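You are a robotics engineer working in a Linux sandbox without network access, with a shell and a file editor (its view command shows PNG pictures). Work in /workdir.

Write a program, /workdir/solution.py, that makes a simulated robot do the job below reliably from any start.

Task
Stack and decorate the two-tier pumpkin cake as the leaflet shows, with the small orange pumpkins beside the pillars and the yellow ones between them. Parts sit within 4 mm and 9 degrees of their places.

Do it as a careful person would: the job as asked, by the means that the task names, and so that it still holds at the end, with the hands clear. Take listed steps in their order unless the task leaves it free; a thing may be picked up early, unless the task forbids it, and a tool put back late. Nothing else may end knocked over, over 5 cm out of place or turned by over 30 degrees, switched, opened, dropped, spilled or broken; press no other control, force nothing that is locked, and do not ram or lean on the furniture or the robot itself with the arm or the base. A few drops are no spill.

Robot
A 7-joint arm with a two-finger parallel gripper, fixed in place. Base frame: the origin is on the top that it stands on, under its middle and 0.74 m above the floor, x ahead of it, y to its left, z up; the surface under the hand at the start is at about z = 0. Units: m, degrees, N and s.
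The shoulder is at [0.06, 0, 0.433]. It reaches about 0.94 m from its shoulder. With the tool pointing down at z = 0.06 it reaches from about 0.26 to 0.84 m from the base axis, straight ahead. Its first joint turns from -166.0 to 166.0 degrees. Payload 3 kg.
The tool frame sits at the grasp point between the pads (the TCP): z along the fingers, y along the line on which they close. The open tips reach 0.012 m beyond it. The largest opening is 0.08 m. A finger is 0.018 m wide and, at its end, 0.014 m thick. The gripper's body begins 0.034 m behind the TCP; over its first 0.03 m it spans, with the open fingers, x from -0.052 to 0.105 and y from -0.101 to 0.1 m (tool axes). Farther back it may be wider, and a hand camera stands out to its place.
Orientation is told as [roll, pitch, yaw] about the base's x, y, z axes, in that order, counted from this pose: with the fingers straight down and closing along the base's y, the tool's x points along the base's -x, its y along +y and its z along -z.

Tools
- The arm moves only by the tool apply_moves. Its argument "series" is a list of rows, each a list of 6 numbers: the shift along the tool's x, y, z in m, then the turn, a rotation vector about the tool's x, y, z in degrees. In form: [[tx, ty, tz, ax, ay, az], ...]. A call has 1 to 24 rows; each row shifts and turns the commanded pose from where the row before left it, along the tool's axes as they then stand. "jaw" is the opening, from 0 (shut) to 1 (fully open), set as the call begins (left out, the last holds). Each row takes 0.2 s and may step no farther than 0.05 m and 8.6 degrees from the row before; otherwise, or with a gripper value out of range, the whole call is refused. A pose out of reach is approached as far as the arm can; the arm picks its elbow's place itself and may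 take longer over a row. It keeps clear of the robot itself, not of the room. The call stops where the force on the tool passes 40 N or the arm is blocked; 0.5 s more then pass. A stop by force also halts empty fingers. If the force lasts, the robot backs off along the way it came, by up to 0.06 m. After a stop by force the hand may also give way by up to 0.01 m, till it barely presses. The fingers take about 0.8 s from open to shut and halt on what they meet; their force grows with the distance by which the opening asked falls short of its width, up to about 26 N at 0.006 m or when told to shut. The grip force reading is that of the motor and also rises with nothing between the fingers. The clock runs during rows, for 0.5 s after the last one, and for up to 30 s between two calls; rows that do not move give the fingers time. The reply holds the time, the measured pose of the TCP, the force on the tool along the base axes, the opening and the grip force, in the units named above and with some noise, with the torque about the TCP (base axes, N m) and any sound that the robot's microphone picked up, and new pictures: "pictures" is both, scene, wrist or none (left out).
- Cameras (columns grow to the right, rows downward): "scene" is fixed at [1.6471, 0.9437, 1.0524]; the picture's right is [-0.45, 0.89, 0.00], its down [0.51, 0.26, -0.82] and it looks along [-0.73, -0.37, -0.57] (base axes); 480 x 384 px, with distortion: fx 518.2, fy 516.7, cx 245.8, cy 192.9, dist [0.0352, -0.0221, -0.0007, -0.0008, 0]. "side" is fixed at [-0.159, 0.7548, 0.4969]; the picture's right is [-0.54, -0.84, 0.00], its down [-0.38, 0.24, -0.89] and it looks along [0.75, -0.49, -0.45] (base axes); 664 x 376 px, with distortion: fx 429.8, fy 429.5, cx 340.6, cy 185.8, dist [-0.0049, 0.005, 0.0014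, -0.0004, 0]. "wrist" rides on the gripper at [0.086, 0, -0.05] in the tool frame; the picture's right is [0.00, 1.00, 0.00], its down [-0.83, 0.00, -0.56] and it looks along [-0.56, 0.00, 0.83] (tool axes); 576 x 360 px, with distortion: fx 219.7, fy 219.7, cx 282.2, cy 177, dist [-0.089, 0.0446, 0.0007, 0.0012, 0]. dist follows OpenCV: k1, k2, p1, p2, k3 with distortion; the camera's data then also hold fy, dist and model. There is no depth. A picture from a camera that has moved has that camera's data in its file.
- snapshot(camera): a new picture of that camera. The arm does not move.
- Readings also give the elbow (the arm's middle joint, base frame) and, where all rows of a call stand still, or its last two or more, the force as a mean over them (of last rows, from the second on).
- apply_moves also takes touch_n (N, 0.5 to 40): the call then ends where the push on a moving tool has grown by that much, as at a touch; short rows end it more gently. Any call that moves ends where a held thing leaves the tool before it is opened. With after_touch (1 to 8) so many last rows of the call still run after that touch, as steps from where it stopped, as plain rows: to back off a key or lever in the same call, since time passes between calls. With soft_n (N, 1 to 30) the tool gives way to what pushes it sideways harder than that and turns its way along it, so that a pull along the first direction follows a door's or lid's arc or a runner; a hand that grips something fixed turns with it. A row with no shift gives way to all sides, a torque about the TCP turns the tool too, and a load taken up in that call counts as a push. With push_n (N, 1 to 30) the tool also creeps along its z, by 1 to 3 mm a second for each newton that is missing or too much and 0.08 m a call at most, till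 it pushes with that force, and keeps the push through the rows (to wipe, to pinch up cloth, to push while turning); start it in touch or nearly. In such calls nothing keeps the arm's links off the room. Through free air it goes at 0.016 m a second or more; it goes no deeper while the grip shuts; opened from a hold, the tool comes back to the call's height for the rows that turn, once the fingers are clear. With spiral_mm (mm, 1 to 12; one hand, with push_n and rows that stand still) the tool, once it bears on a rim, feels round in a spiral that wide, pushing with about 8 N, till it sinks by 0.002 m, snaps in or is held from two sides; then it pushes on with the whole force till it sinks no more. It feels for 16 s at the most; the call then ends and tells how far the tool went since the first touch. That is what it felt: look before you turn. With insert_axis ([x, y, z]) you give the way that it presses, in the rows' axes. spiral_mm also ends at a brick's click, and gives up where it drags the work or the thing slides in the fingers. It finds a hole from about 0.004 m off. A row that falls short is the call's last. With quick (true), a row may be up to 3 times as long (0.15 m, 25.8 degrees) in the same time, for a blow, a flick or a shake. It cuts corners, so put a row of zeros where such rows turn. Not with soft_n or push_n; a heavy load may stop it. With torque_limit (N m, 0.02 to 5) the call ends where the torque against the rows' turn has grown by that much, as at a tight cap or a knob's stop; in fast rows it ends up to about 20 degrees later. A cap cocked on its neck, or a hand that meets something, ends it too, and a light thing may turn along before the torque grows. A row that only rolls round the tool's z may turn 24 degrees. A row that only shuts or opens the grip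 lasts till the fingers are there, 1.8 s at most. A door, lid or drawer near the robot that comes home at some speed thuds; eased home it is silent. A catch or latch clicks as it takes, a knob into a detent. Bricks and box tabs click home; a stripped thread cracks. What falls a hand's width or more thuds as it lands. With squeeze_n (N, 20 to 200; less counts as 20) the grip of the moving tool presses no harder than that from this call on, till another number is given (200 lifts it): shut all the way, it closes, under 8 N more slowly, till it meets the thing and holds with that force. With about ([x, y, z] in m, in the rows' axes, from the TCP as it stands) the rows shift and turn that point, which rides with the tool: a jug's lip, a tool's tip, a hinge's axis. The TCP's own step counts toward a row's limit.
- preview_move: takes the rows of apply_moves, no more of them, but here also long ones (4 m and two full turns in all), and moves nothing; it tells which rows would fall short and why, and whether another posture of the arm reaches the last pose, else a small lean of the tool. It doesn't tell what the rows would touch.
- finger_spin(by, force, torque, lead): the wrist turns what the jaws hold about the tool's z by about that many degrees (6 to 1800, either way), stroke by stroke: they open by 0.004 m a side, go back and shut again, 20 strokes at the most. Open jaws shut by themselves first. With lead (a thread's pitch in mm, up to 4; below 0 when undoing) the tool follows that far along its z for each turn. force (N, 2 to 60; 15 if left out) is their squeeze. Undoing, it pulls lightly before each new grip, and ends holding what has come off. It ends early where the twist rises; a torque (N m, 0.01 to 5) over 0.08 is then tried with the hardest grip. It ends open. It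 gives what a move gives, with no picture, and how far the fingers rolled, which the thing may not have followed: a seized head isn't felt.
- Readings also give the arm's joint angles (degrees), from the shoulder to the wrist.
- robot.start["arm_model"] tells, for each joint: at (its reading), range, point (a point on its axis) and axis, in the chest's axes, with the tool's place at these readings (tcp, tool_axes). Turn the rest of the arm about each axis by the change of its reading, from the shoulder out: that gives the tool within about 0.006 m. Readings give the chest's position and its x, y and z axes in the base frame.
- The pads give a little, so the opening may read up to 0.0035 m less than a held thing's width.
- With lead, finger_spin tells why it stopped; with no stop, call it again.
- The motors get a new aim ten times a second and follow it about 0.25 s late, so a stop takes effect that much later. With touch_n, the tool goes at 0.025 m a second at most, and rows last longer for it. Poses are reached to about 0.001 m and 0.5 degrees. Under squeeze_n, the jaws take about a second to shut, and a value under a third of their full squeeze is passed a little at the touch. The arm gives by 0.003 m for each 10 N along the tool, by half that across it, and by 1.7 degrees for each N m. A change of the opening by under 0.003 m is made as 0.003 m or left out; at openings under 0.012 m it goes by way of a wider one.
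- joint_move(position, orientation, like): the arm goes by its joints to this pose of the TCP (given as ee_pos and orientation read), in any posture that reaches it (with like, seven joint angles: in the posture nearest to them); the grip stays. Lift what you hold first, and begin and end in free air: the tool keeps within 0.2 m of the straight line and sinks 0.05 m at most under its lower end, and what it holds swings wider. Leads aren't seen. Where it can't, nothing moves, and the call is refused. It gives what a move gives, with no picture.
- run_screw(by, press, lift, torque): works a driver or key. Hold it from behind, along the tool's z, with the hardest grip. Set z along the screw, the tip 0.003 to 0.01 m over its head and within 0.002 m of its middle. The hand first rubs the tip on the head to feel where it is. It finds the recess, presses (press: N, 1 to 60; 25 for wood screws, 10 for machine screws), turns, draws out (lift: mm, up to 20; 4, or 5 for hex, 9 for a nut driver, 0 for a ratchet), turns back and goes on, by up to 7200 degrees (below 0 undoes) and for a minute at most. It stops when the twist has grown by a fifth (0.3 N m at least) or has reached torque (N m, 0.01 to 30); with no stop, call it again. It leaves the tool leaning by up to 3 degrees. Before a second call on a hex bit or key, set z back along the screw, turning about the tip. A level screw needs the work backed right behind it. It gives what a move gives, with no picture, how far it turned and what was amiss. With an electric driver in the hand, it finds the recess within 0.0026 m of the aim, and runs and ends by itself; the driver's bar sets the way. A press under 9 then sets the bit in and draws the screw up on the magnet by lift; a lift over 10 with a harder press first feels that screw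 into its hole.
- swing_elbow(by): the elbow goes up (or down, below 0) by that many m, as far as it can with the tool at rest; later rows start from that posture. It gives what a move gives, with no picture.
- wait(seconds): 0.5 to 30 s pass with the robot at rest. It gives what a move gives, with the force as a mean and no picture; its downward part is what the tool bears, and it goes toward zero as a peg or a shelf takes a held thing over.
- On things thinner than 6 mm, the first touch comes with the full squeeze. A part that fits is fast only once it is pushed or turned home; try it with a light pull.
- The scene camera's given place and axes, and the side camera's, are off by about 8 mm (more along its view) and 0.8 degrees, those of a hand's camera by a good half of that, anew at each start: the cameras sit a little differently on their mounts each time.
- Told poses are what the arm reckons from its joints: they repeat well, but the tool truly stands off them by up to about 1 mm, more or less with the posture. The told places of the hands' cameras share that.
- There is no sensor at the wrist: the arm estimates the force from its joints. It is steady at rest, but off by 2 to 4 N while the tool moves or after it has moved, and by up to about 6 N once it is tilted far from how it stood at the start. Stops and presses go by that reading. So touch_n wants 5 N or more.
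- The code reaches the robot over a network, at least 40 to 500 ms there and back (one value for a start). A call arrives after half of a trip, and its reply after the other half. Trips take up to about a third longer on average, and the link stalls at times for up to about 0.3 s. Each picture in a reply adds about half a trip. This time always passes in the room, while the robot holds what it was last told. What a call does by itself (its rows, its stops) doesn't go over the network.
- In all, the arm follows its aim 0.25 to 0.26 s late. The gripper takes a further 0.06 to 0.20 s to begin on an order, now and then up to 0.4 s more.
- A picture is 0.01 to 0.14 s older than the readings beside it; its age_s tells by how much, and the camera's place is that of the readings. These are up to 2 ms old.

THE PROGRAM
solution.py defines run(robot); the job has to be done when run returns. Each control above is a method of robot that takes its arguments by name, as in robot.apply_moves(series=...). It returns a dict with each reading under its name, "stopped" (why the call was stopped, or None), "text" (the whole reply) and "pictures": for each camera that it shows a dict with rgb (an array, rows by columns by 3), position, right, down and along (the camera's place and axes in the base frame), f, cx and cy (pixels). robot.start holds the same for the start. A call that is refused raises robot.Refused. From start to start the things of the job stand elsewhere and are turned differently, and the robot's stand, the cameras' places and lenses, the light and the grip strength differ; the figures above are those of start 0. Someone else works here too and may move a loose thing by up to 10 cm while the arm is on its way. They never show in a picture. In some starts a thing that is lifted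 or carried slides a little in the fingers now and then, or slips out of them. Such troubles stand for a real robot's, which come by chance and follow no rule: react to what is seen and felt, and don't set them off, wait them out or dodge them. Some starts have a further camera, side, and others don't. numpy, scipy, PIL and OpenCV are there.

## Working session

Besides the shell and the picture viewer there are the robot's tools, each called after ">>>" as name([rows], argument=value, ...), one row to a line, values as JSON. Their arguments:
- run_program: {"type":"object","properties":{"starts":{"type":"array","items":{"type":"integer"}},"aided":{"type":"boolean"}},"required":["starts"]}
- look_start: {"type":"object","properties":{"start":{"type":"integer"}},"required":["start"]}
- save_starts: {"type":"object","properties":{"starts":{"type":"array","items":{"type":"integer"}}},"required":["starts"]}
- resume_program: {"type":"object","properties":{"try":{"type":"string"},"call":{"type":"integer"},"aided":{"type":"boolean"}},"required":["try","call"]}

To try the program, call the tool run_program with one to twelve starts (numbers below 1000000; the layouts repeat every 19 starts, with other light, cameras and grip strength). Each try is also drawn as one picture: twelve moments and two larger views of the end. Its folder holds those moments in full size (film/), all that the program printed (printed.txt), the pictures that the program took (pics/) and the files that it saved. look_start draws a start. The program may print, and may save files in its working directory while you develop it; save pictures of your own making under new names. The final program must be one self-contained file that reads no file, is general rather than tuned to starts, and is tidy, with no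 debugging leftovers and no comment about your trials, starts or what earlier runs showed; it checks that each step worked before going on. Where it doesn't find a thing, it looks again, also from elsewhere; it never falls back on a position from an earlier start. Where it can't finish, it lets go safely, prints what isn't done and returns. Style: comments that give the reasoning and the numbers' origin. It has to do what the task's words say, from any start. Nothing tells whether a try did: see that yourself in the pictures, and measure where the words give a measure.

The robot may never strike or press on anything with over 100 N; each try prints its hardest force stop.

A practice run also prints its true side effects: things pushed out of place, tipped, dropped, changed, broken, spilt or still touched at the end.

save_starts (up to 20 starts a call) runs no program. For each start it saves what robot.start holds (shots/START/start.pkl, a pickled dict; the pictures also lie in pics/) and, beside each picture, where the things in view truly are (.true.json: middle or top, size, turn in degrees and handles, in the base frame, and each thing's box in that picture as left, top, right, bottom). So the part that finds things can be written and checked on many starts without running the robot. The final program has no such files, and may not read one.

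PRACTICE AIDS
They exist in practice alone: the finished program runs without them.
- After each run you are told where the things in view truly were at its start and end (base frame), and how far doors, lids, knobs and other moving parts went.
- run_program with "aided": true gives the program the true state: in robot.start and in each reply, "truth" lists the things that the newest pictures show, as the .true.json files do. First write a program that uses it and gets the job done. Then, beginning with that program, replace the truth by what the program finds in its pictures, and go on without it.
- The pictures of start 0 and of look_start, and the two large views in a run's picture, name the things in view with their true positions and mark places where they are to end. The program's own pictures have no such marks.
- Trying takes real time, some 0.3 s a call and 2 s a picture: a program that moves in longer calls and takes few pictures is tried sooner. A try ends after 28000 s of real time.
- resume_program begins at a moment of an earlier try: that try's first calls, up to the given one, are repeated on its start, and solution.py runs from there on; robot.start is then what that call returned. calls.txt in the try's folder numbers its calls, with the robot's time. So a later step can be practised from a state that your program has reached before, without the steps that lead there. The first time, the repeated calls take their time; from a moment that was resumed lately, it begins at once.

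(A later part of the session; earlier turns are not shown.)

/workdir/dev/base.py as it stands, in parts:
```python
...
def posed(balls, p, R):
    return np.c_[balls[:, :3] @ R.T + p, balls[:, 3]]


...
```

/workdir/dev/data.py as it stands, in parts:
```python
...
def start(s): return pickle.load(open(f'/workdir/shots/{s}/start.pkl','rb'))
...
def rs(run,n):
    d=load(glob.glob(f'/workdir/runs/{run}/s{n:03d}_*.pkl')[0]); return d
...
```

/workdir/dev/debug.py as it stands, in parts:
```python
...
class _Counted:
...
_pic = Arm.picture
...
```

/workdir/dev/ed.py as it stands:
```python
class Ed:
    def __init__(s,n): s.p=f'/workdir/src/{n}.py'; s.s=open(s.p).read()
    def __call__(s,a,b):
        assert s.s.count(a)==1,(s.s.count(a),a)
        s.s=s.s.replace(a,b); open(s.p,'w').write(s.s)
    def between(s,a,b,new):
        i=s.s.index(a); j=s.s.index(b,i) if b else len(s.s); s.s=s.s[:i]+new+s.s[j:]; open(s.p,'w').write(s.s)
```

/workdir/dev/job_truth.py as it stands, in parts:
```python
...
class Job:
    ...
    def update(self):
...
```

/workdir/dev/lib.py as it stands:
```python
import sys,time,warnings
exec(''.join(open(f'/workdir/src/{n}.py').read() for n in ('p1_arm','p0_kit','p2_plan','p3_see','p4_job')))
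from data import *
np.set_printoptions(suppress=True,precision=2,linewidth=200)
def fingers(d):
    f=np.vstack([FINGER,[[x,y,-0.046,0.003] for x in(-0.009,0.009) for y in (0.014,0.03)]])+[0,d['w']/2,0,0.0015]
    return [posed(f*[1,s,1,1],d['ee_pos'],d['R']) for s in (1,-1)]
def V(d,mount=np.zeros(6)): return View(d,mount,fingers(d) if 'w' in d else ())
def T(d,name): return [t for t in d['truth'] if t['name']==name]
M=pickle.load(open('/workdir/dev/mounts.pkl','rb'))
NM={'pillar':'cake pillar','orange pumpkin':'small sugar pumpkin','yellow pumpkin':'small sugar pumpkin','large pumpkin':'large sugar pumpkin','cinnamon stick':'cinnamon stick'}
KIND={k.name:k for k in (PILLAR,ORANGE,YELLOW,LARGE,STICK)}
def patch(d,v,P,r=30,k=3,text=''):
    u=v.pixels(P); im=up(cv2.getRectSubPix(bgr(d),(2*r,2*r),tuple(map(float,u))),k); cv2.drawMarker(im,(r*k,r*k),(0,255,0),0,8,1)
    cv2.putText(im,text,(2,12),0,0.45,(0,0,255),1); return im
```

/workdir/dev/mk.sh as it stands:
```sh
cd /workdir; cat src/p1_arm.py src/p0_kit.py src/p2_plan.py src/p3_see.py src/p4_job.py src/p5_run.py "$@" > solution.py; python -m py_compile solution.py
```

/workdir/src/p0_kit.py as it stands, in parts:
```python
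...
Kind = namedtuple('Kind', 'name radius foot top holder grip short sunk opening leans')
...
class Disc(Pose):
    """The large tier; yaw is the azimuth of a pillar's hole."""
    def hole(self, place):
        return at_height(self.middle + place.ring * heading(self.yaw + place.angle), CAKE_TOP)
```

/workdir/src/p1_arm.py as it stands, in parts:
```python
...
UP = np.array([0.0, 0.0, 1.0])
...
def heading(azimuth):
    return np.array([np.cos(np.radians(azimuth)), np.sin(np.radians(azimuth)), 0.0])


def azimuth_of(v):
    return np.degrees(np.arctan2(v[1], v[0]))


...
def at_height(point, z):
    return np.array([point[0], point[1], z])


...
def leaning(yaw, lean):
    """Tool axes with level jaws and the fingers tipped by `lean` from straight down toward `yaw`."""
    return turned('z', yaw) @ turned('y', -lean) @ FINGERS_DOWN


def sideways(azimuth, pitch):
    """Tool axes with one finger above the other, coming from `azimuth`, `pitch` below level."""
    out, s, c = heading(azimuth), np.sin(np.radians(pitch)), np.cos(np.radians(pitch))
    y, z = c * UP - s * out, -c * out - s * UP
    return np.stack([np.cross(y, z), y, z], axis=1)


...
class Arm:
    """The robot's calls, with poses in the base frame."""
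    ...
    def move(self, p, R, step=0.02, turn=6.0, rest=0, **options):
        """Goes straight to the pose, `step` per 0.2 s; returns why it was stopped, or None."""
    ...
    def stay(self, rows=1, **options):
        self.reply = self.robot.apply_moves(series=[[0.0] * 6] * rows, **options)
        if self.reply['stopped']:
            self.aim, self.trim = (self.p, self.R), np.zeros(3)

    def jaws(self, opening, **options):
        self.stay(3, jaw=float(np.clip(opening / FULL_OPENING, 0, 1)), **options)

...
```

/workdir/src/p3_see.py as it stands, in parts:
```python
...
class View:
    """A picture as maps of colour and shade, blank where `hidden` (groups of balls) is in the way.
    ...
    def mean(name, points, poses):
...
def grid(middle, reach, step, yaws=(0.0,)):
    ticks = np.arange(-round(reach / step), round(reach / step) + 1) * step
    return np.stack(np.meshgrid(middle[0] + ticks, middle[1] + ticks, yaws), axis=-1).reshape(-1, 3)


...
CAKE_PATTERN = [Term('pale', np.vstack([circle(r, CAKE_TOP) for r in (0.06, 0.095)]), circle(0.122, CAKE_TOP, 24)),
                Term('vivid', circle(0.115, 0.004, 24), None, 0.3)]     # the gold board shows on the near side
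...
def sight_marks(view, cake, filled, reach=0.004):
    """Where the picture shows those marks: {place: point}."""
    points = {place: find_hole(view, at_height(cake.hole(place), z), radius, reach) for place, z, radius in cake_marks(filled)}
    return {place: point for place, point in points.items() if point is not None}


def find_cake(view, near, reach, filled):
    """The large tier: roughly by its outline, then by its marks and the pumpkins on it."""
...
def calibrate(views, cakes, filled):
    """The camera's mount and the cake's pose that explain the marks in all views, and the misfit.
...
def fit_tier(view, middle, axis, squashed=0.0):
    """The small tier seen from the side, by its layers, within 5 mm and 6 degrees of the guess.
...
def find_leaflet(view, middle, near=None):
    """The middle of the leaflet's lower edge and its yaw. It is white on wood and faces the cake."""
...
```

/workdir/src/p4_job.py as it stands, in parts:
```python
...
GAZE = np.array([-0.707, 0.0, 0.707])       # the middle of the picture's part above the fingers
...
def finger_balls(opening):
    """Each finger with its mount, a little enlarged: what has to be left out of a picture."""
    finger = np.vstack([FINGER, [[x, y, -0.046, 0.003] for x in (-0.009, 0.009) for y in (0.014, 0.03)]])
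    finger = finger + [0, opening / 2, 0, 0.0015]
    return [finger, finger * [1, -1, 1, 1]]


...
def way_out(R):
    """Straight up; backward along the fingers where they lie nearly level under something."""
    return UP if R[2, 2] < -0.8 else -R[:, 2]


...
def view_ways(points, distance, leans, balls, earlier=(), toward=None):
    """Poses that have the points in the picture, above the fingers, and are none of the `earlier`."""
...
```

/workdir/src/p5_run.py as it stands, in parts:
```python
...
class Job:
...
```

View /workdir/dev/a.png

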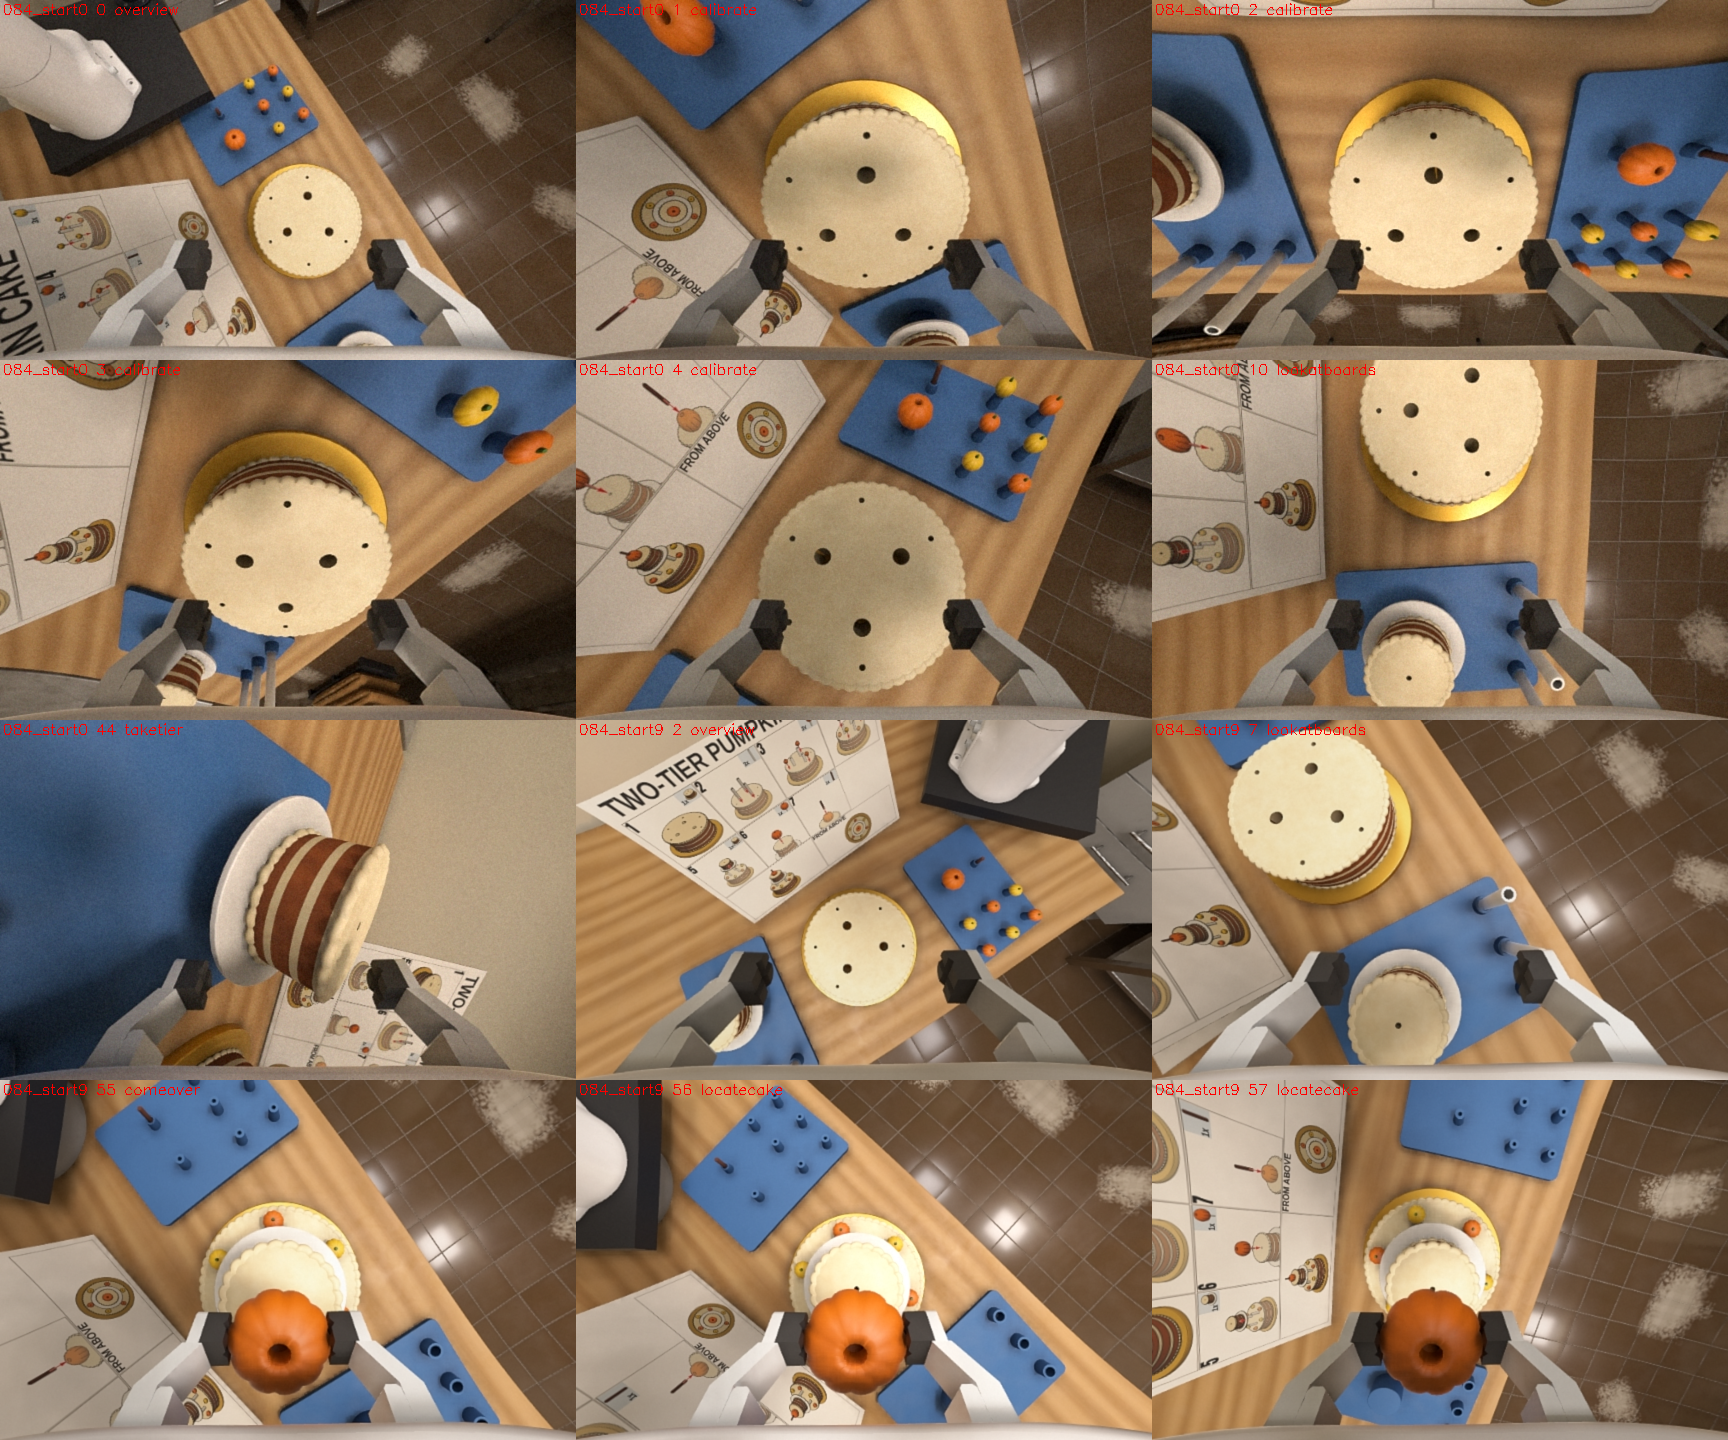

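```bash
cd /workdir/dev; python - <<'E'
from ed import *
j=Ed('p4_job')
j("GAZE = np.array([-0.707, 0.0, 0.707])       # the middle of the picture's part above the fingers","GAZE = 23       # from the fingers to the middle of the picture's part above them")
j('''def view_ways(points, distance, leans, balls, earlier=(), toward=None):
    """Poses that have the points in the picture, above the fingers, and are none of the `earlier`."""
    for (rank, lean), yaw in itertools.product(enumerate(leans), range(0, 360, 15)):
        R = leaning(yaw, lean)
        camera = points.mean(axis=0) - distance * R @ GAZE
''','''def view_ways(points, distance, slants, balls, earlier=(), toward=None):
    """Poses that show the points above the fingers, looking at one of the `slants` from straight down."""
    for (rank, slant), yaw in itertools.product(enumerate(slants), range(0, 360, 15)):
        R = leaning(yaw, slant - GAZE)
        camera = points.mean(axis=0) - distance * leaning(yaw, slant)[:, 2]
''')
j('''        look = over + 0.008 * UP + 0.03 * way_out(R)
''','''        look = over + 0.008 * UP + (0.03 * UP if lean > 0 else -0.05 * R[:, 2])    # the part mustn't hide the hole
''')
j("Look from 38 mm out, come","Look from a little way out, come")
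r=Ed('p5_run')
r("distance, leans, earlier=None","distance, slants, earlier=None")
r("view_ways(points, distance, leans,","view_ways(points, distance, slants,")
r("0.46, (-45, -30), earlier","0.46, (5, 15, -10), earlier")
r("for turn, lean in ((-70, -10), (70, -10), (0, 0), (0, -45), (-35, -30), (35, -30)):","for turn, slant in ((-70, 28), (70, 28), (0, 38), (0, -10), (-35, 10), (35, 10)):")
r("0.21, (lean,),","0.21, (slant,),")
r("0.23, (-38, -25), earlier","0.23, (5, 18), earlier")
r("0.3, (-30, -42, -55, -15), earlier","0.3, (15, 5, -15, 28), earlier")
r("0.2, (-15, 0), earlier","0.2, (30, 40), earlier")
r("0.3, (-30, -40, -15), earlier","0.3, (10, 0, 25), earlier")
E
cat >> debug.py <<'E'
for _n in ('PILLAR', 'ORANGE', 'YELLOW', 'LARGE', 'STICK'): _S[globals()[_n].name] = _n
Kind.__repr__ = lambda k: _S[k.name]
def _save(name):
    f = getattr(Job, name)
    def w(self, *a):
        with np.printoptions(precision=7, threshold=99999, suppress=True):
            open(f"state{_S['calls']:03d}_{name}.txt", 'w').write(repr(dict(table=vars(self.table), mount=self.mount, calibrated=self.calibrated, held=self.held, origin=self.origin)))
        return f(self, *a)
    setattr(Job, name, w)
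for _n in ('add_part', 'stack_tier', 'take_tier', 'set_in', 'survey', 'sight_held_tier'): _save(_n)
def restore(robot, text):
    _S['job'] = job = Job(_Counted(robot)); s = eval(text, dict(globals(), array=np.array))
    vars(job.table).update(s.pop('table')); vars(job).update(s); return job
def tr(robot, name='small cake tier'):
    for c in ('wrist', 'scene'):
        o = [t for t in robot.snapshot(camera=c)['truth'] if t['name'] == name]
        if o: return o[0]
E
cat > mkr.sh <<'E'
# mkr.sh statefile script
cd /workdir; (echo "STATE='''"; cat $1; echo "'''.strip()") > dev/_state.py; sh dev/mk.sh dev/debug.py dev/_state.py $2
E
cat > t.py <<'E'
from lib import *
warnings.simplefilter('ignore')
D=[rs('084_start0',i) for i in (1,2,3,4)]; vs=[V(d) for d in D]; cs=[find_cake(v,[0.461,0.253,0],0.04,set()) for v in vs]; print(cs)
m,c,e=calibrate(vs,cs,set()); print(m*1e3,c,e)
for v in vs: print({(p.kind.name[0],p.angle):np.round((q-c.hole(p))[:2]*1e3,1).tolist() for p,q in sight_marks(v,c,set(),0.007).items()})
import lib
sr=lib.search
def spy(*a,**k):
    k['least']=0.3; r=sr(*a,**k); print([round(float(x[2]),2) for x in r],end=' '); return r
for s in range(19):
    st=start(s); v=View(st['pictures']['scene']); f=sr(v,CAKE_PATTERN,grid([0.3,0],0.75,0.02),0.02)[0]; lib.search=spy; find_leaflet(v,f[0]); lib.search=sr
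E
python t.py
```

```text
[Disc(middle=array([0.46, 0.26, 0.  ]), yaw=np.float64(270.14762473399844)), Disc(middle=array([0.46, 0.25, 0.  ]), yaw=np.float64(150.06788852104538)), Disc(middle=array([0.46, 0.26, 0.  ]), yaw=np.float64(30.058326519072963)), Disc(middle=array([0.46, 0.26, 0.  ]), yaw=np.float64(269.8440948126981))]
[-4.33  0.75 -7.78 -3.81  6.05 -1.84] Disc(middle=array([0.46, 0.26, 0.  ]), yaw=np.float64(270.23204017511915)) 5.516197826479463
{('p', 0): [-0.0, -0.1], ('p', 120): [0.0, -0.1], ('p', 240): [0.1, -0.1], ('o', 0): [0.1, 0.0], ('o', 120): [0.1, -0.1], ('o', 240): [0.1, -0.1], ('y', 60): [0.1, 0.0], ('y', 300): [0.0, -0.0]}
{('p', 0): [0.0, 0.0], ('p', 120): [0.0, 0.0], ('p', 240): [0.1, -0.0], ('o', 0): [-0.0, 0.1], ('o', 120): [-0.1, -0.1], ('o', 240): [0.1, -0.0], ('y', 60): [-0.0, 0.0], ('y', 300): [0.1, -0.0]}
{('p', 0): [0.0, 0.2], ('p', 120): [-0.0, 0.2], ('p', 240): [-0.1, 0.2], ('o', 0): [-0.0, 0.3], ('o', 120): [-0.1, 0.2], ('o', 240): [-0.2, 0.2], ('y', 60): [-0.0, 0.1], ('y', 300): [-0.1, 0.2]}
{('p', 0): [-0.1, -0.2], ('p', 120): [-0.0, -0.2], ('p', 240): [-0.1, -0.2], ('o', 0): [-0.2, -0.1], ('o', 120): [-0.1, -0.3], ('o', 240): [-0.1, -0.2], ('y', 60): [6.7, -2.2], ('y', 300): [-0.1, -0.1]}
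[0.77] [0.92] [0.94] [0.65] [0.8] [0.89] [0.97] [0.85] [0.78] [0.73] [0.84] [0.83] [0.76] [0.61] [0.89] [0.88] [0.9] [0.8] [0.91] 
```

```bash
cd /workdir/dev; python - <<'E'
from ed import *
e=Ed('p3_see')
e("np.sqrt(np.mean(fit.fun ** 2))","np.percentile(np.abs(fit.fun), 85)")
e("def find_leaflet(view, middle, near=None):","def find_leaflet(view, middle, near=None, least=0.8):")
e("0.012, 4, least=0.8):","0.012, 4, least=least):")
r=Ed('p5_run')
r("Disc(middle, 0.0), find_leaflet(view, middle)","Disc(middle, 0.0), find_leaflet(view, middle, least=0.55)")
E
cat > e.py <<'E'
def run(robot):
    arm=Arm(robot); az=azimuth_of(-arm.R[:,2]); e=heading(az); t=tr(robot); T=at_height(t['centre'],0); print(az,t)
    B=np.array([0.757,0.209,0])
    def rep(tag):
        t=tr(robot); a=np.radians(t['tilt']); c=t['centre']-0.021*(np.cos(a)*UP-np.sin(a)*e); d=c-B; h=arm.p-arm.R@[0,arm.width/2,0.005]-B
        print(tag,'al %.0f sd %.0f z %.0f'%(-d@e*1e3,d@heading(az+90)*1e3,d[2]*1e3),'tilt',t['tilt'],t['yaw'],arm.force,arm.width,arm.squeeze,np.round(arm.R.T@(c-arm.p)*1e3,1),'heel',h@e*1e3,h[2]*1e3)
    rep('now')
    arm.stay(2); rep('now')
E
sh mk.sh dev/debug.py dev/e.py
```

```text
(no output)
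```

>>> resume_program(try="084_start0", call=273, aided=true)

```text
start 0: the program ran to its end; ended at 435 s after 4 calls; force stops 0; side effects: cake upper is still touched; picture: runs/085_start0/film.png
truly, at the start (base frame, m): cake pillar middle [0.684, 0.355, 0.07], turned -177.0 degrees; cake pillar middle [0.749, 0.358, 0.07], turned -177.0 degrees; cake pillar middle [0.814, 0.362, 0.07], turned -177.0 degrees; small sugar pumpkin middle [0.262, 0.37, 0.036], turned -178.0 degrees; small sugar pumpkin middle [0.198, 0.368, 0.036], turned -178.0 degrees; small sugar pumpkin middle [0.2, 0.303, 0.036], turned -178.0 degrees; small sugar pumpkin middle [0.265, 0.305, 0.036], turned -178.0 degrees; small sugar pumpkin middle [0.133, 0.365, 0.036], turned -178.0 degrees; small sugar pumpkin middle [0.135, 0.3, 0.036], turned -178.0 degrees; small cake tier middle [0.757, 0.209, 0.073], turned -177.0 degrees; large sugar pumpkin middle [0.244, 0.21, 0.041], turned -178.0 degrees; cinnamon stick middle [0.159, 0.206, 0.032], turned -178.0 degrees; cake leaflet middle [0.465, -0.025, 0.133], turned 180.0 degrees; large cake tier middle [0.465, 0.255, 0.039], turned -180.0 degrees
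truly, at the end (base frame, m): cake pillar middle [0.503, 0.277, 0.07], turned -112.0 degrees; cake pillar middle [0.425, 0.277, 0.07], turned -109.0 degrees; cake pillar middle [0.464, 0.21, 0.07], turned -102.0 degrees; small sugar pumpkin middle [0.535, 0.295, 0.08], turned 122.0 degrees; small sugar pumpkin middle [0.464, 0.336, 0.08], turned -177.0 degrees; small sugar pumpkin middle [0.465, 0.174, 0.08], turned -12.0 degrees; small sugar pumpkin middle [0.395, 0.214, 0.08], turned -178.0 degrees; small sugar pumpkin middle [0.394, 0.296, 0.08], turned -133.0 degrees; small sugar pumpkin middle [0.536, 0.214, 0.08], turned 117.0 degrees; small cake tier middle [0.756, 0.21, 0.076], turned -176.0 degrees; large sugar pumpkin middle [0.244, 0.209, 0.041], turned -178.0 degrees; cinnamon stick middle [0.159, 0.206, 0.032], turned -178.0 degrees; tier board middle [0.755, 0.243, 0.026], turned -177.0 degrees; large cake tier middle [0.465, 0.255, 0.039], turned -180.0 degrees; cake leaflet middle [0.465, -0.025, 0.133], turned 180.0 degrees
113.27637237315605 {'name': 'small cake tier', 'centre': [0.756, 0.21, 0.076], 'size': [0.136, 0.136, 0.066], 'yaw': -176.0, 'tilt': 5, 'foot_top_z': [0.035, 0.117]}
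now al -3 sd 1 z 55 tilt 5 -176.0 [ 0.9 -5.  -2.5] 0.0799 0.0 [  1.3 -28.   39.2] heel 48.69228452887702 59.662437755782555
now al -3 sd 1 z 55 tilt 5 -176.0 [ 0.8 -5.3 -2.7] 0.0799 0.0 [  1.4 -27.8  39.1] heel 48.63994025906478 59.462437755782545
```

>>> resume_program(try="084_start0", call=274, aided=true)

```text
start 0: the program ran to its end; ended at 436 s after 4 calls; force stops 0; side effects: cake upper is still touched; picture: runs/086_start0/film.png
truly, at the start (base frame, m): cake pillar middle [0.684, 0.355, 0.07], turned -177.0 degrees; cake pillar middle [0.749, 0.358, 0.07], turned -177.0 degrees; cake pillar middle [0.814, 0.362, 0.07], turned -177.0 degrees; small sugar pumpkin middle [0.262, 0.37, 0.036], turned -178.0 degrees; small sugar pumpkin middle [0.198, 0.368, 0.036], turned -178.0 degrees; small sugar pumpkin middle [0.2, 0.303, 0.036], turned -178.0 degrees; small sugar pumpkin middle [0.265, 0.305, 0.036], turned -178.0 degrees; small sugar pumpkin middle [0.133, 0.365, 0.036], turned -178.0 degrees; small sugar pumpkin middle [0.135, 0.3, 0.036], turned -178.0 degrees; small cake tier middle [0.757, 0.209, 0.073], turned -177.0 degrees; large sugar pumpkin middle [0.244, 0.21, 0.041], turned -178.0 degrees; cinnamon stick middle [0.159, 0.206, 0.032], turned -178.0 degrees; cake leaflet middle [0.465, -0.025, 0.133], turned 180.0 degrees; large cake tier middle [0.465, 0.255, 0.039], turned -180.0 degrees
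truly, at the end (base frame, m): cake pillar middle [0.503, 0.277, 0.07], turned -112.0 degrees; cake pillar middle [0.425, 0.277, 0.07], turned -109.0 degrees; cake pillar middle [0.464, 0.21, 0.07], turned -102.0 degrees; small sugar pumpkin middle [0.535, 0.295, 0.08], turned 122.0 degrees; small sugar pumpkin middle [0.464, 0.336, 0.08], turned -177.0 degrees; small sugar pumpkin middle [0.465, 0.174, 0.08], turned -12.0 degrees; small sugar pumpkin middle [0.395, 0.214, 0.08], turned -178.0 degrees; small sugar pumpkin middle [0.394, 0.296, 0.08], turned -133.0 degrees; small sugar pumpkin middle [0.536, 0.214, 0.08], turned 117.0 degrees; small cake tier middle [0.756, 0.209, 0.077], turned -176.0 degrees; large sugar pumpkin middle [0.244, 0.209, 0.041], turned -178.0 degrees; cinnamon stick middle [0.159, 0.206, 0.032], turned -178.0 degrees; tier board middle [0.755, 0.243, 0.026], turned -177.0 degrees; large cake tier middle [0.465, 0.255, 0.039], turned -180.0 degrees; cake leaflet middle [0.465, -0.025, 0.133], turned 180.0 degrees
113.19999999999999 {'name': 'small cake tier', 'centre': [0.756, 0.209, 0.077], 'size': [0.136, 0.136, 0.066], 'yaw': -176.0, 'tilt': 8, 'foot_top_z': [0.033, 0.122]}
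now al -3 sd 1 z 56 tilt 8 -176.0 [ 0.7 -5.2 -2.1] 0.0799 0.0 [  0.9 -31.3  41.4] heel 49.96457146609516 63.31649724270555
now al -3 sd 1 z 56 tilt 8 -176.0 [ 0.4 -5.2 -2.2] 0.0799 0.0 [  0.9 -31.3  41.1] heel 49.74132300479735 63.21649724270554
```

>>> resume_program(try="084_start0", call=275, aided=true)

```text
start 0: the program ran to its end; ended at 438 s after 4 calls; force stops 0; side effects: cake upper is still touched; picture: runs/087_start0/film.png
truly, at the start (base frame, m): cake pillar middle [0.684, 0.355, 0.07], turned -177.0 degrees; cake pillar middle [0.749, 0.358, 0.07], turned -177.0 degrees; cake pillar middle [0.814, 0.362, 0.07], turned -177.0 degrees; small sugar pumpkin middle [0.262, 0.37, 0.036], turned -178.0 degrees; small sugar pumpkin middle [0.198, 0.368, 0.036], turned -178.0 degrees; small sugar pumpkin middle [0.2, 0.303, 0.036], turned -178.0 degrees; small sugar pumpkin middle [0.265, 0.305, 0.036], turned -178.0 degrees; small sugar pumpkin middle [0.133, 0.365, 0.036], turned -178.0 degrees; small sugar pumpkin middle [0.135, 0.3, 0.036], turned -178.0 degrees; small cake tier middle [0.757, 0.209, 0.073], turned -177.0 degrees; large sugar pumpkin middle [0.244, 0.21, 0.041], turned -178.0 degrees; cinnamon stick middle [0.159, 0.206, 0.032], turned -178.0 degrees; cake leaflet middle [0.465, -0.025, 0.133], turned 180.0 degrees; large cake tier middle [0.465, 0.255, 0.039], turned -180.0 degrees
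truly, at the end (base frame, m): cake pillar middle [0.503, 0.277, 0.07], turned -112.0 degrees; cake pillar middle [0.425, 0.277, 0.07], turned -109.0 degrees; cake pillar middle [0.464, 0.21, 0.07], turned -102.0 degrees; small sugar pumpkin middle [0.535, 0.295, 0.08], turned 122.0 degrees; small sugar pumpkin middle [0.464, 0.336, 0.08], turned -177.0 degrees; small sugar pumpkin middle [0.465, 0.174, 0.08], turned -12.0 degrees; small sugar pumpkin middle [0.395, 0.214, 0.08], turned -178.0 degrees; small sugar pumpkin middle [0.394, 0.296, 0.08], turned -133.0 degrees; small sugar pumpkin middle [0.536, 0.214, 0.08], turned 117.0 degrees; small cake tier middle [0.76, 0.2, 0.078], turned -175.0 degrees; large sugar pumpkin middle [0.244, 0.209, 0.041], turned -178.0 degrees; cinnamon stick middle [0.159, 0.206, 0.032], turned -178.0 degrees; tier board middle [0.755, 0.243, 0.026], turned -177.0 degrees; large cake tier middle [0.465, 0.255, 0.039], turned -180.0 degrees; cake leaflet middle [0.465, -0.025, 0.133], turned 180.0 degrees
113.1655672602976 {'name': 'small cake tier', 'centre': [0.76, 0.2, 0.078], 'size': [0.136, 0.136, 0.066], 'yaw': -175.0, 'tilt': 20, 'foot_top_z': [0.017, 0.138]}
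now al 2 sd 1 z 58 tilt 20 -175.0 [-0.5 -4.7 -0.7] 0.0461 2.5 [  1.2 -27.5  45.4] heel 43.92820844361242 78.83366831984014
now al 2 sd 1 z 58 tilt 20 -175.0 [-0.6 -4.9 -0.8] 0.0461 2.4 [  1.1 -27.4  45.1] heel 43.705016264970695 78.73363760472154
```

```bash
cd /workdir/dev; cat > e0.py <<'E'
def scoop_pose(T,az,reach,height,pitch):
    R=sideways(az,pitch); return at_height(T+reach*heading(az),height)+R@[0,0.04,0.005],R
def setup(robot,mount,B):
    arm=Arm(robot); az=azimuth_of(-arm.R[:,2]); e=heading(az); B=np.array(B); _S['job']=Job(robot); _S['job'].arm=arm
    def rep(tag,sq=0.0):
        pic=_pic(arm); t=[t for t in arm.reply['truth'] if t['name']=='small cake tier'][0]
        a=np.radians(t['tilt']); ax=np.cos(a)*UP-np.sin(a)*e; c=t['centre']-0.021*ax
        f=fit_tier(View(pic,np.array(mount)/1e3,[posed(b,arm.p,arm.R) for b in finger_balls(arm.width)]),c,ax,sq)
        if f: c,ax=f[:2]
        d=c-B; h=arm.p-arm.R@[0,arm.width/2,0.005]; pitch=np.degrees(np.arcsin(-arm.R[2,2]))
        print(tag,'' if f else 'nofit','al %.1f z %.1f tilt %.1f'%(-d@e*1e3,d[2]*1e3,np.degrees(np.arcsin(-ax@e))),'| heel %.1f %.1f p %.1f'%((h-B)@e*1e3,h[2]*1e3,pitch),'rel %.1f'%(np.linalg.norm(h-c-((h-c)@ax)*ax)*1e3),arm.force,arm.width,arm.squeeze,t['yaw'])
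    return arm,az,e,rep,(lambda *s: scoop_pose(B,az,*s))
E
cat > e.py <<'E'
def run(robot):
    arm,az,e,rep,S=setup(robot,[-3.8,0.6,-7.9,-4.6,4.7,0.3],[0.7565,0.209,0]); rep('0')
    for s in [(0.077, 0.0505, 34), (0.065, 0.0495, 31), (0.058,0.0495,30),(0.055,0.0495,29),(0.053,0.0495,29),(0.050, 0.0495, 29),(0.050, 0.052, 27.5), (0.050, 0.0555, 24.5),(0.050, 0.0595, 21), (0.050, 0.063, 19)]:
        arm.move(*S(*s),step=0.003,turn=1); rep(s[0])
    for w in (0.07,0.06,0.0455): arm.jaws(w); rep(w,0.15*(w<0.05))
E
sh mk.sh dev/debug.py dev/e0.py dev/e.py
```

```text
(no output)
```

>>> resume_program(try="084_start0", call=268, aided=true)

```text
start 0: the program ran to its end; ended at 457 s after 27 calls; force stops 0; side effects: cake upper is still touched; picture: runs/088_start0/film.png
truly, at the start (base frame, m): cake pillar middle [0.684, 0.355, 0.07], turned -177.0 degrees; cake pillar middle [0.749, 0.358, 0.07], turned -177.0 degrees; cake pillar middle [0.814, 0.362, 0.07], turned -177.0 degrees; small sugar pumpkin middle [0.262, 0.37, 0.036], turned -178.0 degrees; small sugar pumpkin middle [0.198, 0.368, 0.036], turned -178.0 degrees; small sugar pumpkin middle [0.2, 0.303, 0.036], turned -178.0 degrees; small sugar pumpkin middle [0.265, 0.305, 0.036], turned -178.0 degrees; small sugar pumpkin middle [0.133, 0.365, 0.036], turned -178.0 degrees; small sugar pumpkin middle [0.135, 0.3, 0.036], turned -178.0 degrees; small cake tier middle [0.757, 0.209, 0.073], turned -177.0 degrees; large sugar pumpkin middle [0.244, 0.21, 0.041], turned -178.0 degrees; cinnamon stick middle [0.159, 0.206, 0.032], turned -178.0 degrees; cake leaflet middle [0.465, -0.025, 0.133], turned 180.0 degrees; large cake tier middle [0.465, 0.255, 0.039],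 turned -180.0 degrees
truly, at the end (base frame, m): cake pillar middle [0.503, 0.277, 0.07], turned -112.0 degrees; cake pillar middle [0.425, 0.277, 0.07], turned -109.0 degrees; cake pillar middle [0.464, 0.21, 0.07], turned -102.0 degrees; small sugar pumpkin middle [0.535, 0.295, 0.08], turned 122.0 degrees; small sugar pumpkin middle [0.464, 0.336, 0.08], turned -177.0 degrees; small sugar pumpkin middle [0.465, 0.174, 0.08], turned -12.0 degrees; small sugar pumpkin middle [0.395, 0.214, 0.08], turned -178.0 degrees; small sugar pumpkin middle [0.394, 0.296, 0.08], turned -133.0 degrees; small sugar pumpkin middle [0.536, 0.214, 0.08], turned 117.0 degrees; small cake tier middle [0.759, 0.202, 0.078], turned -175.0 degrees; large sugar pumpkin middle [0.244, 0.209, 0.041], turned -178.0 degrees; cinnamon stick middle [0.159, 0.206, 0.032], turned -178.0 degrees; tier board middle [0.755, 0.243, 0.026], turned -177.0 degrees; large cake tier middle [0.465, 0.255, 0.039], turned -180.0 degrees; cake leaflet middle [0.465, -0.025, 0.133], turned 180.0 degrees
0  al -8.2 z 53.0 tilt -0.3 | heel 96.2 66.7 p 35.9 rel 87.9 [ 2.4 -3.4 -0.4] 0.0799 0.1 -175.0
0.077  al -8.2 z 52.6 tilt -0.0 | heel 77.4 51.2 p 34.7 rel 69.3 [ 1.4 -3.7  3.6] 0.0799 0.1 -175.0
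0.065  al -8.1 z 52.9 tilt 0.0 | heel 65.4 49.1 p 31.2 rel 57.4 [ 1.  -2.9 -0.5] 0.0799 0.1 -175.0
0.058  al -8.0 z 52.8 tilt -0.0 | heel 58.6 49.0 p 29.9 rel 50.7 [ 0.9 -3.7  0.5] 0.0799 0.0 -175.0
0.055  al -8.0 z 52.9 tilt -0.1 | heel 55.5 48.8 p 29.1 rel 47.6 [ 0.8 -3.7  0.1] 0.0799 0.1 -175.0
0.053  al -7.7 z 52.8 tilt -0.2 | heel 53.6 49.0 p 29.1 rel 46.0 [ 0.2 -2.2  1.6] 0.0799 0.0 -175.0
0.05  al -5.1 z 52.8 tilt -0.1 | heel 51.0 49.4 p 29.1 rel 46.1 [ 0.9 -1.1  1.1] 0.0799 0.0 -175.0
0.05  al -5.0 z 52.7 tilt 0.0 | heel 50.9 51.4 p 27.8 rel 45.9 [ 2.3 -4.3 -0.7] 0.0799 0.1 -175.0
0.05  al -4.2 z 53.4 tilt 1.6 | heel 50.4 54.4 p 24.6 rel 46.3 [ 1.6 -4.8 -2.4] 0.0799 0.0 -176.0
0.05  al -3.7 z 55.6 tilt 4.7 | heel 50.1 58.7 p 21.3 rel 46.5 [ 0.3 -4.1 -2.4] 0.0799 0.0 -176.0
0.05  al -3.0 z 56.9 tilt 6.9 | heel 50.4 61.8 p 19.0 rel 47.7 [ 1.1 -4.1 -3. ] 0.0799 0.1 -175.0
0.07  al -1.7 z 58.9 tilt 10.7 | heel 48.9 67.0 p 19.0 rel 47.9 [ 1.2 -4.4 -3. ] 0.0702 0.6 -175.0
0.06  al -0.6 z 60.5 tilt 14.2 | heel 47.3 71.4 p 19.0 rel 48.0 [ 1.  -4.4 -2.8] 0.0605 0.8 -175.0
0.0455  al 0.4 z 59.0 tilt 18.8 | heel 44.7 77.5 p 18.9 rel 48.6 [ 1.2 -4.8 -1.9] 0.0468 3.9 -175.0
```

```bash
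cd /workdir/runs; for r in 06[7-9]* 07* 08[0-2]*; do echo "== $r"; sed -n '/^def run/,$p' $r/solution.py | grep -E "jaw|squeeze" | cut -c1-220 | head -3; grep -vE "^$" $r/printed.txt | tail -n +2 | cut -c1-130 | head -7; done 2>/dev/null | head -150
```

```text
== 067_start9
        t=tr(robot); d=t['centre']-T; print(tag,'along %.0f side %.0f z %.0f'%(-d@e*1e3,d@heading(az+90)*1e3,d[2]*1e3),t['tilt'],t['yaw'],arm.force,arm.width,arm.squeeze,np.round((arm.p-arm.aim[0])*1e3,1))
    arm.jaws(SANDWICH); rep('shut')
1 along 0 side 0 z 73 0 131.0 [1.4 1.8 1.7] 0.0797 0.0 [-0.2  0.5  0.1]
2 along 0 side 0 z 73 0 131.0 [1.8 0.5 1.7] 0.0797 0.0 [-0.4  0.4  0.4]
3 along 0 side 0 z 73 0 132.0 [2.6 0.3 0. ] 0.0799 0.4 [-0.8  0.2 -0.4]
4 along 2 side -0 z 76 5 131.0 [2.6 0.3 1.3] 0.0799 0.3 [ 0.   0.2 -0.2]
5 along 4 side 0 z 77 8 131.0 [2.1 0.4 1.1] 0.0799 0.3 [0.3 0.3 0.1]
shut along 13 side 0 z 75 22 133.0 [2.7 0.5 2.2] 0.0419 3.6 [0. 0. 0.]
== 068_start9
        t=tr(robot); d=t['centre']-T; print(tag,'along %.0f side %.0f z %.0f'%(-d@e*1e3,d@heading(az+90)*1e3,d[2]*1e3),t['tilt'],t['yaw'],arm.force,arm.width,arm.squeeze,np.round(arm.R.T@(t['centre']-arm.p)*1e3,1))
    arm.jaws(SANDWICH); rep('shut')
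drag along -1 side 0 z 74 2 132.0 [2.1 0.3 0.8] 0.0799 0.7 [ 0.1  5.8 38. ]
in along -2 side 1 z 73 0 132.0 [2.3 0.8 2.3] 0.0797 0.2 [-0.4  3.7 26.6]
tip along 4 side 0 z 77 8 132.0 [1.3 0.2 0.8] 0.0799 0.3 [-0.2 -9.7 42.1]
shut along 14 side 1 z 75 23 133.0 [2.  0.  1.9] 0.0413 1.6 [-0.6 -8.6 52.1]
lift along 78 side -0 z 52 21 132.0 [3.3 0.  1.5] 0.0407 0.0 [  0.9 -48.2 125.6]
== 069_start9
    for w in (0.07,0.062,0.056,0.052,0.048,0.0445,0.041): arm.jaws(w); rep(w)
    arm.jaws(0.06); rep('open')
0.07 along 6 side 0 z 78 11 132.0 h 0.066 [1.8 1.1 1.6] 0.07 0.1 [ 0.6 -7.4 43. ]
0.062 along 8 side 0 z 79 14 132.0 h 0.066 [1.6 0.8 1.5] 0.0622 0.7 [ 0.7 -5.5 44.7]
0.056 along 10 side 0 z 80 17 133.0 h 0.066 [2.1 0.9 1.2] 0.0561 0.4 [ 0.7 -4.7 46.6]
0.052 along 12 side 1 z 79 18 133.0 h 0.066 [1.9 0.1 1.1] 0.0512 1.1 [ 0.2 -5.3 47.9]
0.048 along 13 side -1 z 76 20 133.0 h 0.066 [1.9 0.4 0.3] 0.0447 3.1 [ 1.3 -5.6 51.1]
0.0445 along 15 side -1 z 74 19 133.0 h 0.066 [2.1 0.  1.8] 0.0449 1.9 [ 1.6 -6.  53.3]
0.041 along 17 side 0 z 72 20 133.0 h 0.066 [ 2.4 -0.2  1.5] 0.0417 1.9 [ 0.5 -6.7 55.2]
== 070_start9
up along 1 side -0 z 74 2 131.0 h 0.066 [ 2.3  0.5 -0.1] 0.0799 0.4 [ 1.2 -1.6 39.3]
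drag along 0 side 0 z 75 3 132.0 h 0.066 [2.7 0.9 1.7] 0.0799 0.3 [ 0.5  4.2 47.5]
down along -1 side 0 z 73 0 132.0 h 0.066 [1.6 1.  2.4] 0.0797 0.0 [-0.3 11.2 41.4]
in along -1 side 0 z 73 0 132.0 h 0.066 [1.6 1.4 2. ] 0.0797 0.0 [ 0.4  8.4 30.7]
['0.046:2.5/0.6', '0.045:3.6/0.7', '0.044:5.4/1.5', '0.043:7.6/2.2']
low along -1 side 0 z 73 0 132.0 h 0.066 [-0.3  0.4  7.6] 0.0797 0.1 [-0.7 11.  29.3]
tip along 1 side 0 z 76 6 131.0 h 0.066 [2.1 0.2 1.4] 0.0799 0.8 [ 0.1 -6.9 43.8]
== 071_start9
    arm.jaws(0.041); rep('shut'); p=arm.aim[0]
    arm.move(p+0.008*UP,sideways(az,16),step=0.003); arm.jaws(0.08); arm.move(*S(0.050,0.056,22.5),step=0.002,turn=1); arm.move(*S(0.050,0.049,29),step=0.002,turn=1); rep('down')
shut along 13 side 0 z 73 19 132.0 h 0.066 [0.8 0.4 4.1] 0.0421 7.9 [ 0.2 -3.1 44.4]
0.004 along 13 side 0 z 74 20 133.0 h 0.066 [ 3.2  0.2 -0.3] 0.0423 5.1 [ 0.7 -6.8 45.8]
0.01 along 14 side 1 z 83 17 133.0 h 0.066 [ 1.8  0.9 -1.6] 0.0424 5.2 [ 0.1 -5.9 45.7]
0.03 along 14 side -1 z 105 14 132.0 h 0.066 [ 2.7 -0.3 -0.9] 0.0424 5.9 [ 1.  -6.7 45.9]
down along 12 side -1 z 71 0 133.0 h 0.066 [1.7 1.5 1.1] 0.0799 0.0 [ 1.8  8.9 38.6]
== 072_start9
    arm.jaws(0.041); rep('shut'); p=arm.aim[0]
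    arm.move(p+0.008*UP,sideways(az,16),step=0.003); arm.jaws(0.08); arm.move(*S(0.050,0.056,22.5),step=0.002,turn=1); arm.move(*S(0.055,0.049,29),step=0.002,turn=1); rep('down')
rim along -6 side -0 z 73 0 130.0 h 0.066 [ 2.4 -1.3  6.8] 0.0797 0.1 [-0.5 14.2 43.5]
in along -6 side -0 z 73 0 130.0 h 0.066 [2.9 2.3 3.6] 0.0797 0.0 [-0.4  2.7 22.3]
tip along -2 side 0 z 77 7 130.0 h 0.066 [3.5 0.6 0.6] 0.0799 0.3 [-0.4 -9.4 35.7]
shut along 7 side -0 z 77 21 131.0 h 0.066 [2.6 0.6 1.6] 0.0419 4.0 [-0.4 -7.  44.1]
0.006 along 8 side 0 z 85 17 130.0 h 0.066 [ 2.2  0.2 -0.9] 0.0423 4.7 [-1.  -6.8 43.9]
0.03 along 8 side 0 z 110 16 130.0 h 0.066 [ 2.5  0.  -1.7] 0.0423 4.5 [-1.  -7.5 43.5]
down along 3 side 1 z 70 0 131.0 h 0.066 [2.3 1.2 2.3] 0.0799 0.1 [-0.6  6.3 35.6]
== 073_start9
    for w in (0.058,0.052,0.058,0.050,0.058,0.048,0.058,0.046,0.058,0.044,0.058): arm.jaws(w); rep(w)
0.058 along 6 side 0 z 80 14 131.0 h 0.066 [3.3 0.2 0.7] 0.0581 0.5 [-0.6 -4.5 39.9]
0.052 along 7 side -0 z 80 17 131.0 h 0.066 [3.  0.  0.7] 0.0511 1.8 [-0.  -5.  40.7]
0.058 along 7 side -0 z 80 14 131.0 h 0.066 [3.2 0.4 0.9] 0.0582 0.6 [-0.1 -4.8 40.5]
0.05 along 9 side 1 z 77 18 131.0 h 0.066 [ 2.9  0.2 -0.3] 0.0462 3.0 [-0.4 -6.  43.6]
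0.058 along 9 side 1 z 79 13 131.0 h 0.066 [2.5 1.  0.8] 0.0585 0.4 [-0.  -3.8 42.5]
0.048 along 12 side 1 z 75 17 131.0 h 0.066 [ 2.7  0.9 -0.1] 0.0421 9.9 [-0.6 -6.4 46. ]
0.058 along 12 side 1 z 77 13 130.0 h 0.066 [2.3 0.7 1.4] 0.0578 0.0 [-0.6 -4.4 45.1]
== 074_start9
dict_keys(['stopped', 'text', 'taken', 'truth', 'pictures']) taken
0.058 58.1/1.0 1.2:58.1/0.2 2.5:58.1/0.5 3.8:58.1/0.1
dict_keys(['stopped', 'text', 'taken', 'truth', 'pictures']) taken
0.05 44.5/1.8 1.3:50.1/1.5 2.5:50.0/0.5 3.8:50.0/0.9 5.1:50.1/1.3 6.3:50.1/1.1 7.8:50.1/0.9 9.1:50.1/1.6 10.4:50.1/1.8 11.7:50.1/1
dict_keys(['stopped', 'text', 'taken', 'truth', 'pictures']) taken
0.058 58.2/1.0 1.3:58.2/0.9 2.5:58.2/0.8 3.8:58.2/1.0
dict_keys(['stopped', 'text', 'taken', 'truth', 'pictures']) taken
== 075_start0
    arm.jaws(0.058); rep('end')
0.058 58.0/0.5 0.9:58.0/0.2
0.05 49.0/2.5 0.9:49.0/2.0 1.7:49.0/1.8 2.6:49.0/1.9
0.058 58.0/0.2 0.9:58.0/0.4
0.048 49.0/1.8 0.9:49.0/2.2 1.8:49.0/2.4 2.6:49.0/2.0
0.058 58.0/0.5 0.9:58.0/0.5
0.046 47.5/3.7 0.9:47.2/4.1 1.7:47.2/3.7 2.6:47.2/3.5
0.058 58.3/0.5 0.8:58.3/0.3
== 076_start0
0.0445 1 44.6/0.1 44.6/0.0 44.6/0.1
0.041 1 40.7/0.1 40.7/0.0 40.7/0.0
0.045 1 44.6/0.0 44.6/0.2 44.6/0.1
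0.041 1 40.7/0.0 40.7/0.0 40.7/0.0
0.047 1 46.8/0.1 46.8/0.1 46.8/0.1
0.043 1 42.8/0.0 42.8/0.1 42.8/0.0
0.047 1 46.8/0.0 46.8/0.0 46.8/0.1
== 077_start0
    way=pl.best([x for x in pick_ways(LARGE,spot,-25)],tb.obstacles()); arm.jaws(0.06); pl.travel(way,tb.obstacles())
        r=course(robot,w,squeeze_n=20); course(robot,0.052,k=0)
0.0435 1 {} 44.3/2.4 44.3/2.4 44.3/2.4 44.3/2.0
0.043 1 {} 43.9/9.8 43.9/5.2 43.9/4.7 43.9/5.2
0.0425 1 {} 43.9/7.3 43.9/7.7 43.9/7.8 43.9/7.6
0.042 1 {} 43.9/7.6 43.9/7.5 43.9/7.1 43.9/8.3
0.041 1 {} 43.6/12.1 43.6/12.1 43.6/12.0 43.6/12.7
0.04 1 {} 43.6/15.2 43.6/15.0 43.6/15.1 43.6/15.2
0.038 1 {} 43.6/25.6 43.2/24.9 43.2/25.7 43.2/25.3
== 078_start9
        r=robot.apply_moves(series=[row],jaw=0.058/0.08); r=robot.apply_moves(series=[row]); t=r['clock']
        r=robot.apply_moves(series=[row],jaw=w/0.08); out.append(f"{r['clock']-t:.1f}:{(r['grip_width']-w)*1e3:.1f}/{r['grip_force']}")
1.1:0.0/0.1 1.0:0.0/0.1 1.1:0.1/0.0 1.1:0.0/0.1 1.0:0.0/0.1 1.2:0.0/0.1 1.0:0.0/0.0 1.0:0.0/0.1 1.0:0.1/0.0 1.0:0.0/0.1 1.3:0.0/0.
== 079_start9
            r=robot.apply_moves(series=[[0]*6]*2,jaw=o/0.08); t=r['clock']; s=-s
            r=robot.apply_moves(series=[[0,0,0.0002*s,0,0,0]],jaw=w/0.08); out.append(f"{r['clock']-t:.1f}:{r['grip_width']*1e3:.1f}/{r['grip_force']:.0f}")
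    arm.jaws(0.03)
0.0145 1.6:15.4/18>19 1.6:15.4/19>19 1.7:15.4/19>19 1.4:15.4/19>18 1.4:15.4/19>19 1.2:15.4/18>18 1.4:15.4/19>18 1.1:15.4/19>19 1.2
0.013 1.6:15.3/18>19 1.6:15.3/19>19 1.6:15.3/20>19 1.6:15.3/20>20 1.8:15.3/20>19 1.4:15.3/19>20 1.4:15.3/20>20 1.2:15.3/20>20 1.3:
== 080_start0
        way=pl.best([x for x in pick_ways(kind,spot,lean)],tb.obstacles()); arm.jaws(kind.opening)
            r=robot.apply_moves(series=[[0]*6]*2,jaw=kind.opening/0.08); t=r['clock']; s=-s
            r=robot.apply_moves(series=[(np.array(row)*s).tolist()],jaw=(w0-d)/0.08); out.append(f"{r['clock']-t:.1f}:{r['grip_width']*1e3:.1f}/{r['grip_force']:.0f}")
large sugar pumpkin 1.2:44.3/4>4 1.8:43.9/5>6 1.1:44.3/3>4 | 1.2:43.9/5>4 1.1:43.9/5>5 1.1:43.9/5>5 | 1.1:43.9/8>8 1.1:43.9/8>8 1.
== 080_start9
        way=pl.best([x for x in pick_ways(kind,spot,lean)],tb.obstacles()); arm.jaws(kind.opening)
            r=robot.apply_moves(series=[[0]*6]*2,jaw=kind.opening/0.08); t=r['clock']; s=-s
            r=robot.apply_moves(series=[(np.array(row)*s).tolist()],jaw=(w0-d)/0.08); out.append(f"{r['clock']-t:.1f}:{r['grip_width']*1e3:.1f}/{r['grip_force']:.0f}")
large sugar pumpkin 1.0:42.7/29>28 1.0:43.5/3>3 1.0:43.5/3>2 | 1.7:43.5/4>4 1.7:43.5/4>3 1.7:43.5/4>4 | 1.3:43.3/8>7 1.3:43.3/7>7 
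== 081_start11
    way=pl.best([x for x in pick_ways(kind,spot,-25)],tb.obstacles()); arm.jaws(kind.opening)
    arm.move(*way.poses[1]); arm.move(*way.poses[2],step=0.008); arm.jaws(0); print('full',arm.width,arm.squeeze); w0=arm.width+0.001
            r=robot.apply_moves(series=[[0]*6],jaw=0.056/0.08); t=r['clock']
== 081_start9
    way=pl.best([x for x in pick_ways(kind,spot,-25)],tb.obstacles()); arm.jaws(kind.opening)
    arm.move(*way.poses[1]); arm.move(*way.poses[2],step=0.008); arm.jaws(0); print('full',arm.width,arm.squeeze); w0=arm.width+0.001
            r=robot.apply_moves(series=[[0]*6],jaw=0.056/0.08); t=r['clock']
== 082_start9
    arm.jaws(0.066); rep('66')
    arm.move(arm.aim[0]-0.006*UP,sideways(az,19),**slow); arm.jaws(0.051); rep('51')
    arm.jaws(0.08); rep('open')
tip al 2 sd 1 z 56 tilt 8 132.0 [2.  1.  1.8] 0.0799 0.6 [ -0.1 -29.5  47.2]
adv3 al 4 sd 1 z 55 tilt 8 132.0 [2.2 1.2 1.5] 0.0799 0.2 [  0.5 -30.1  46.7]
up al 5 sd 1 z 57 tilt 12 132.0 [1.9 0.9 1.5] 0.0799 0.0 [ -0.4 -34.8  49.1]
adv6 al 8 sd 0 z 56 tilt 12 132.0 [2.3 0.2 2.1] 0.0798 0.4 [  0.6 -34.6  48.9]
back al 9 sd 0 z 56 tilt 11 132.0 [1.2 0.6 2.1] 0.0798 0.7 [  0.5 -32.8  54.6]
66 al 10 sd 1 z 58 tilt 16 132.0 [1.5 0.7 2.1] 0.0659 0.2 [  0.1 -30.8  55.9]
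51 al 12 sd 1 z 54 tilt 17 132.0 [ 1.8 -0.5  1.7] 0.0452 1.5 [ -0.1 -26.2  58.2]
```

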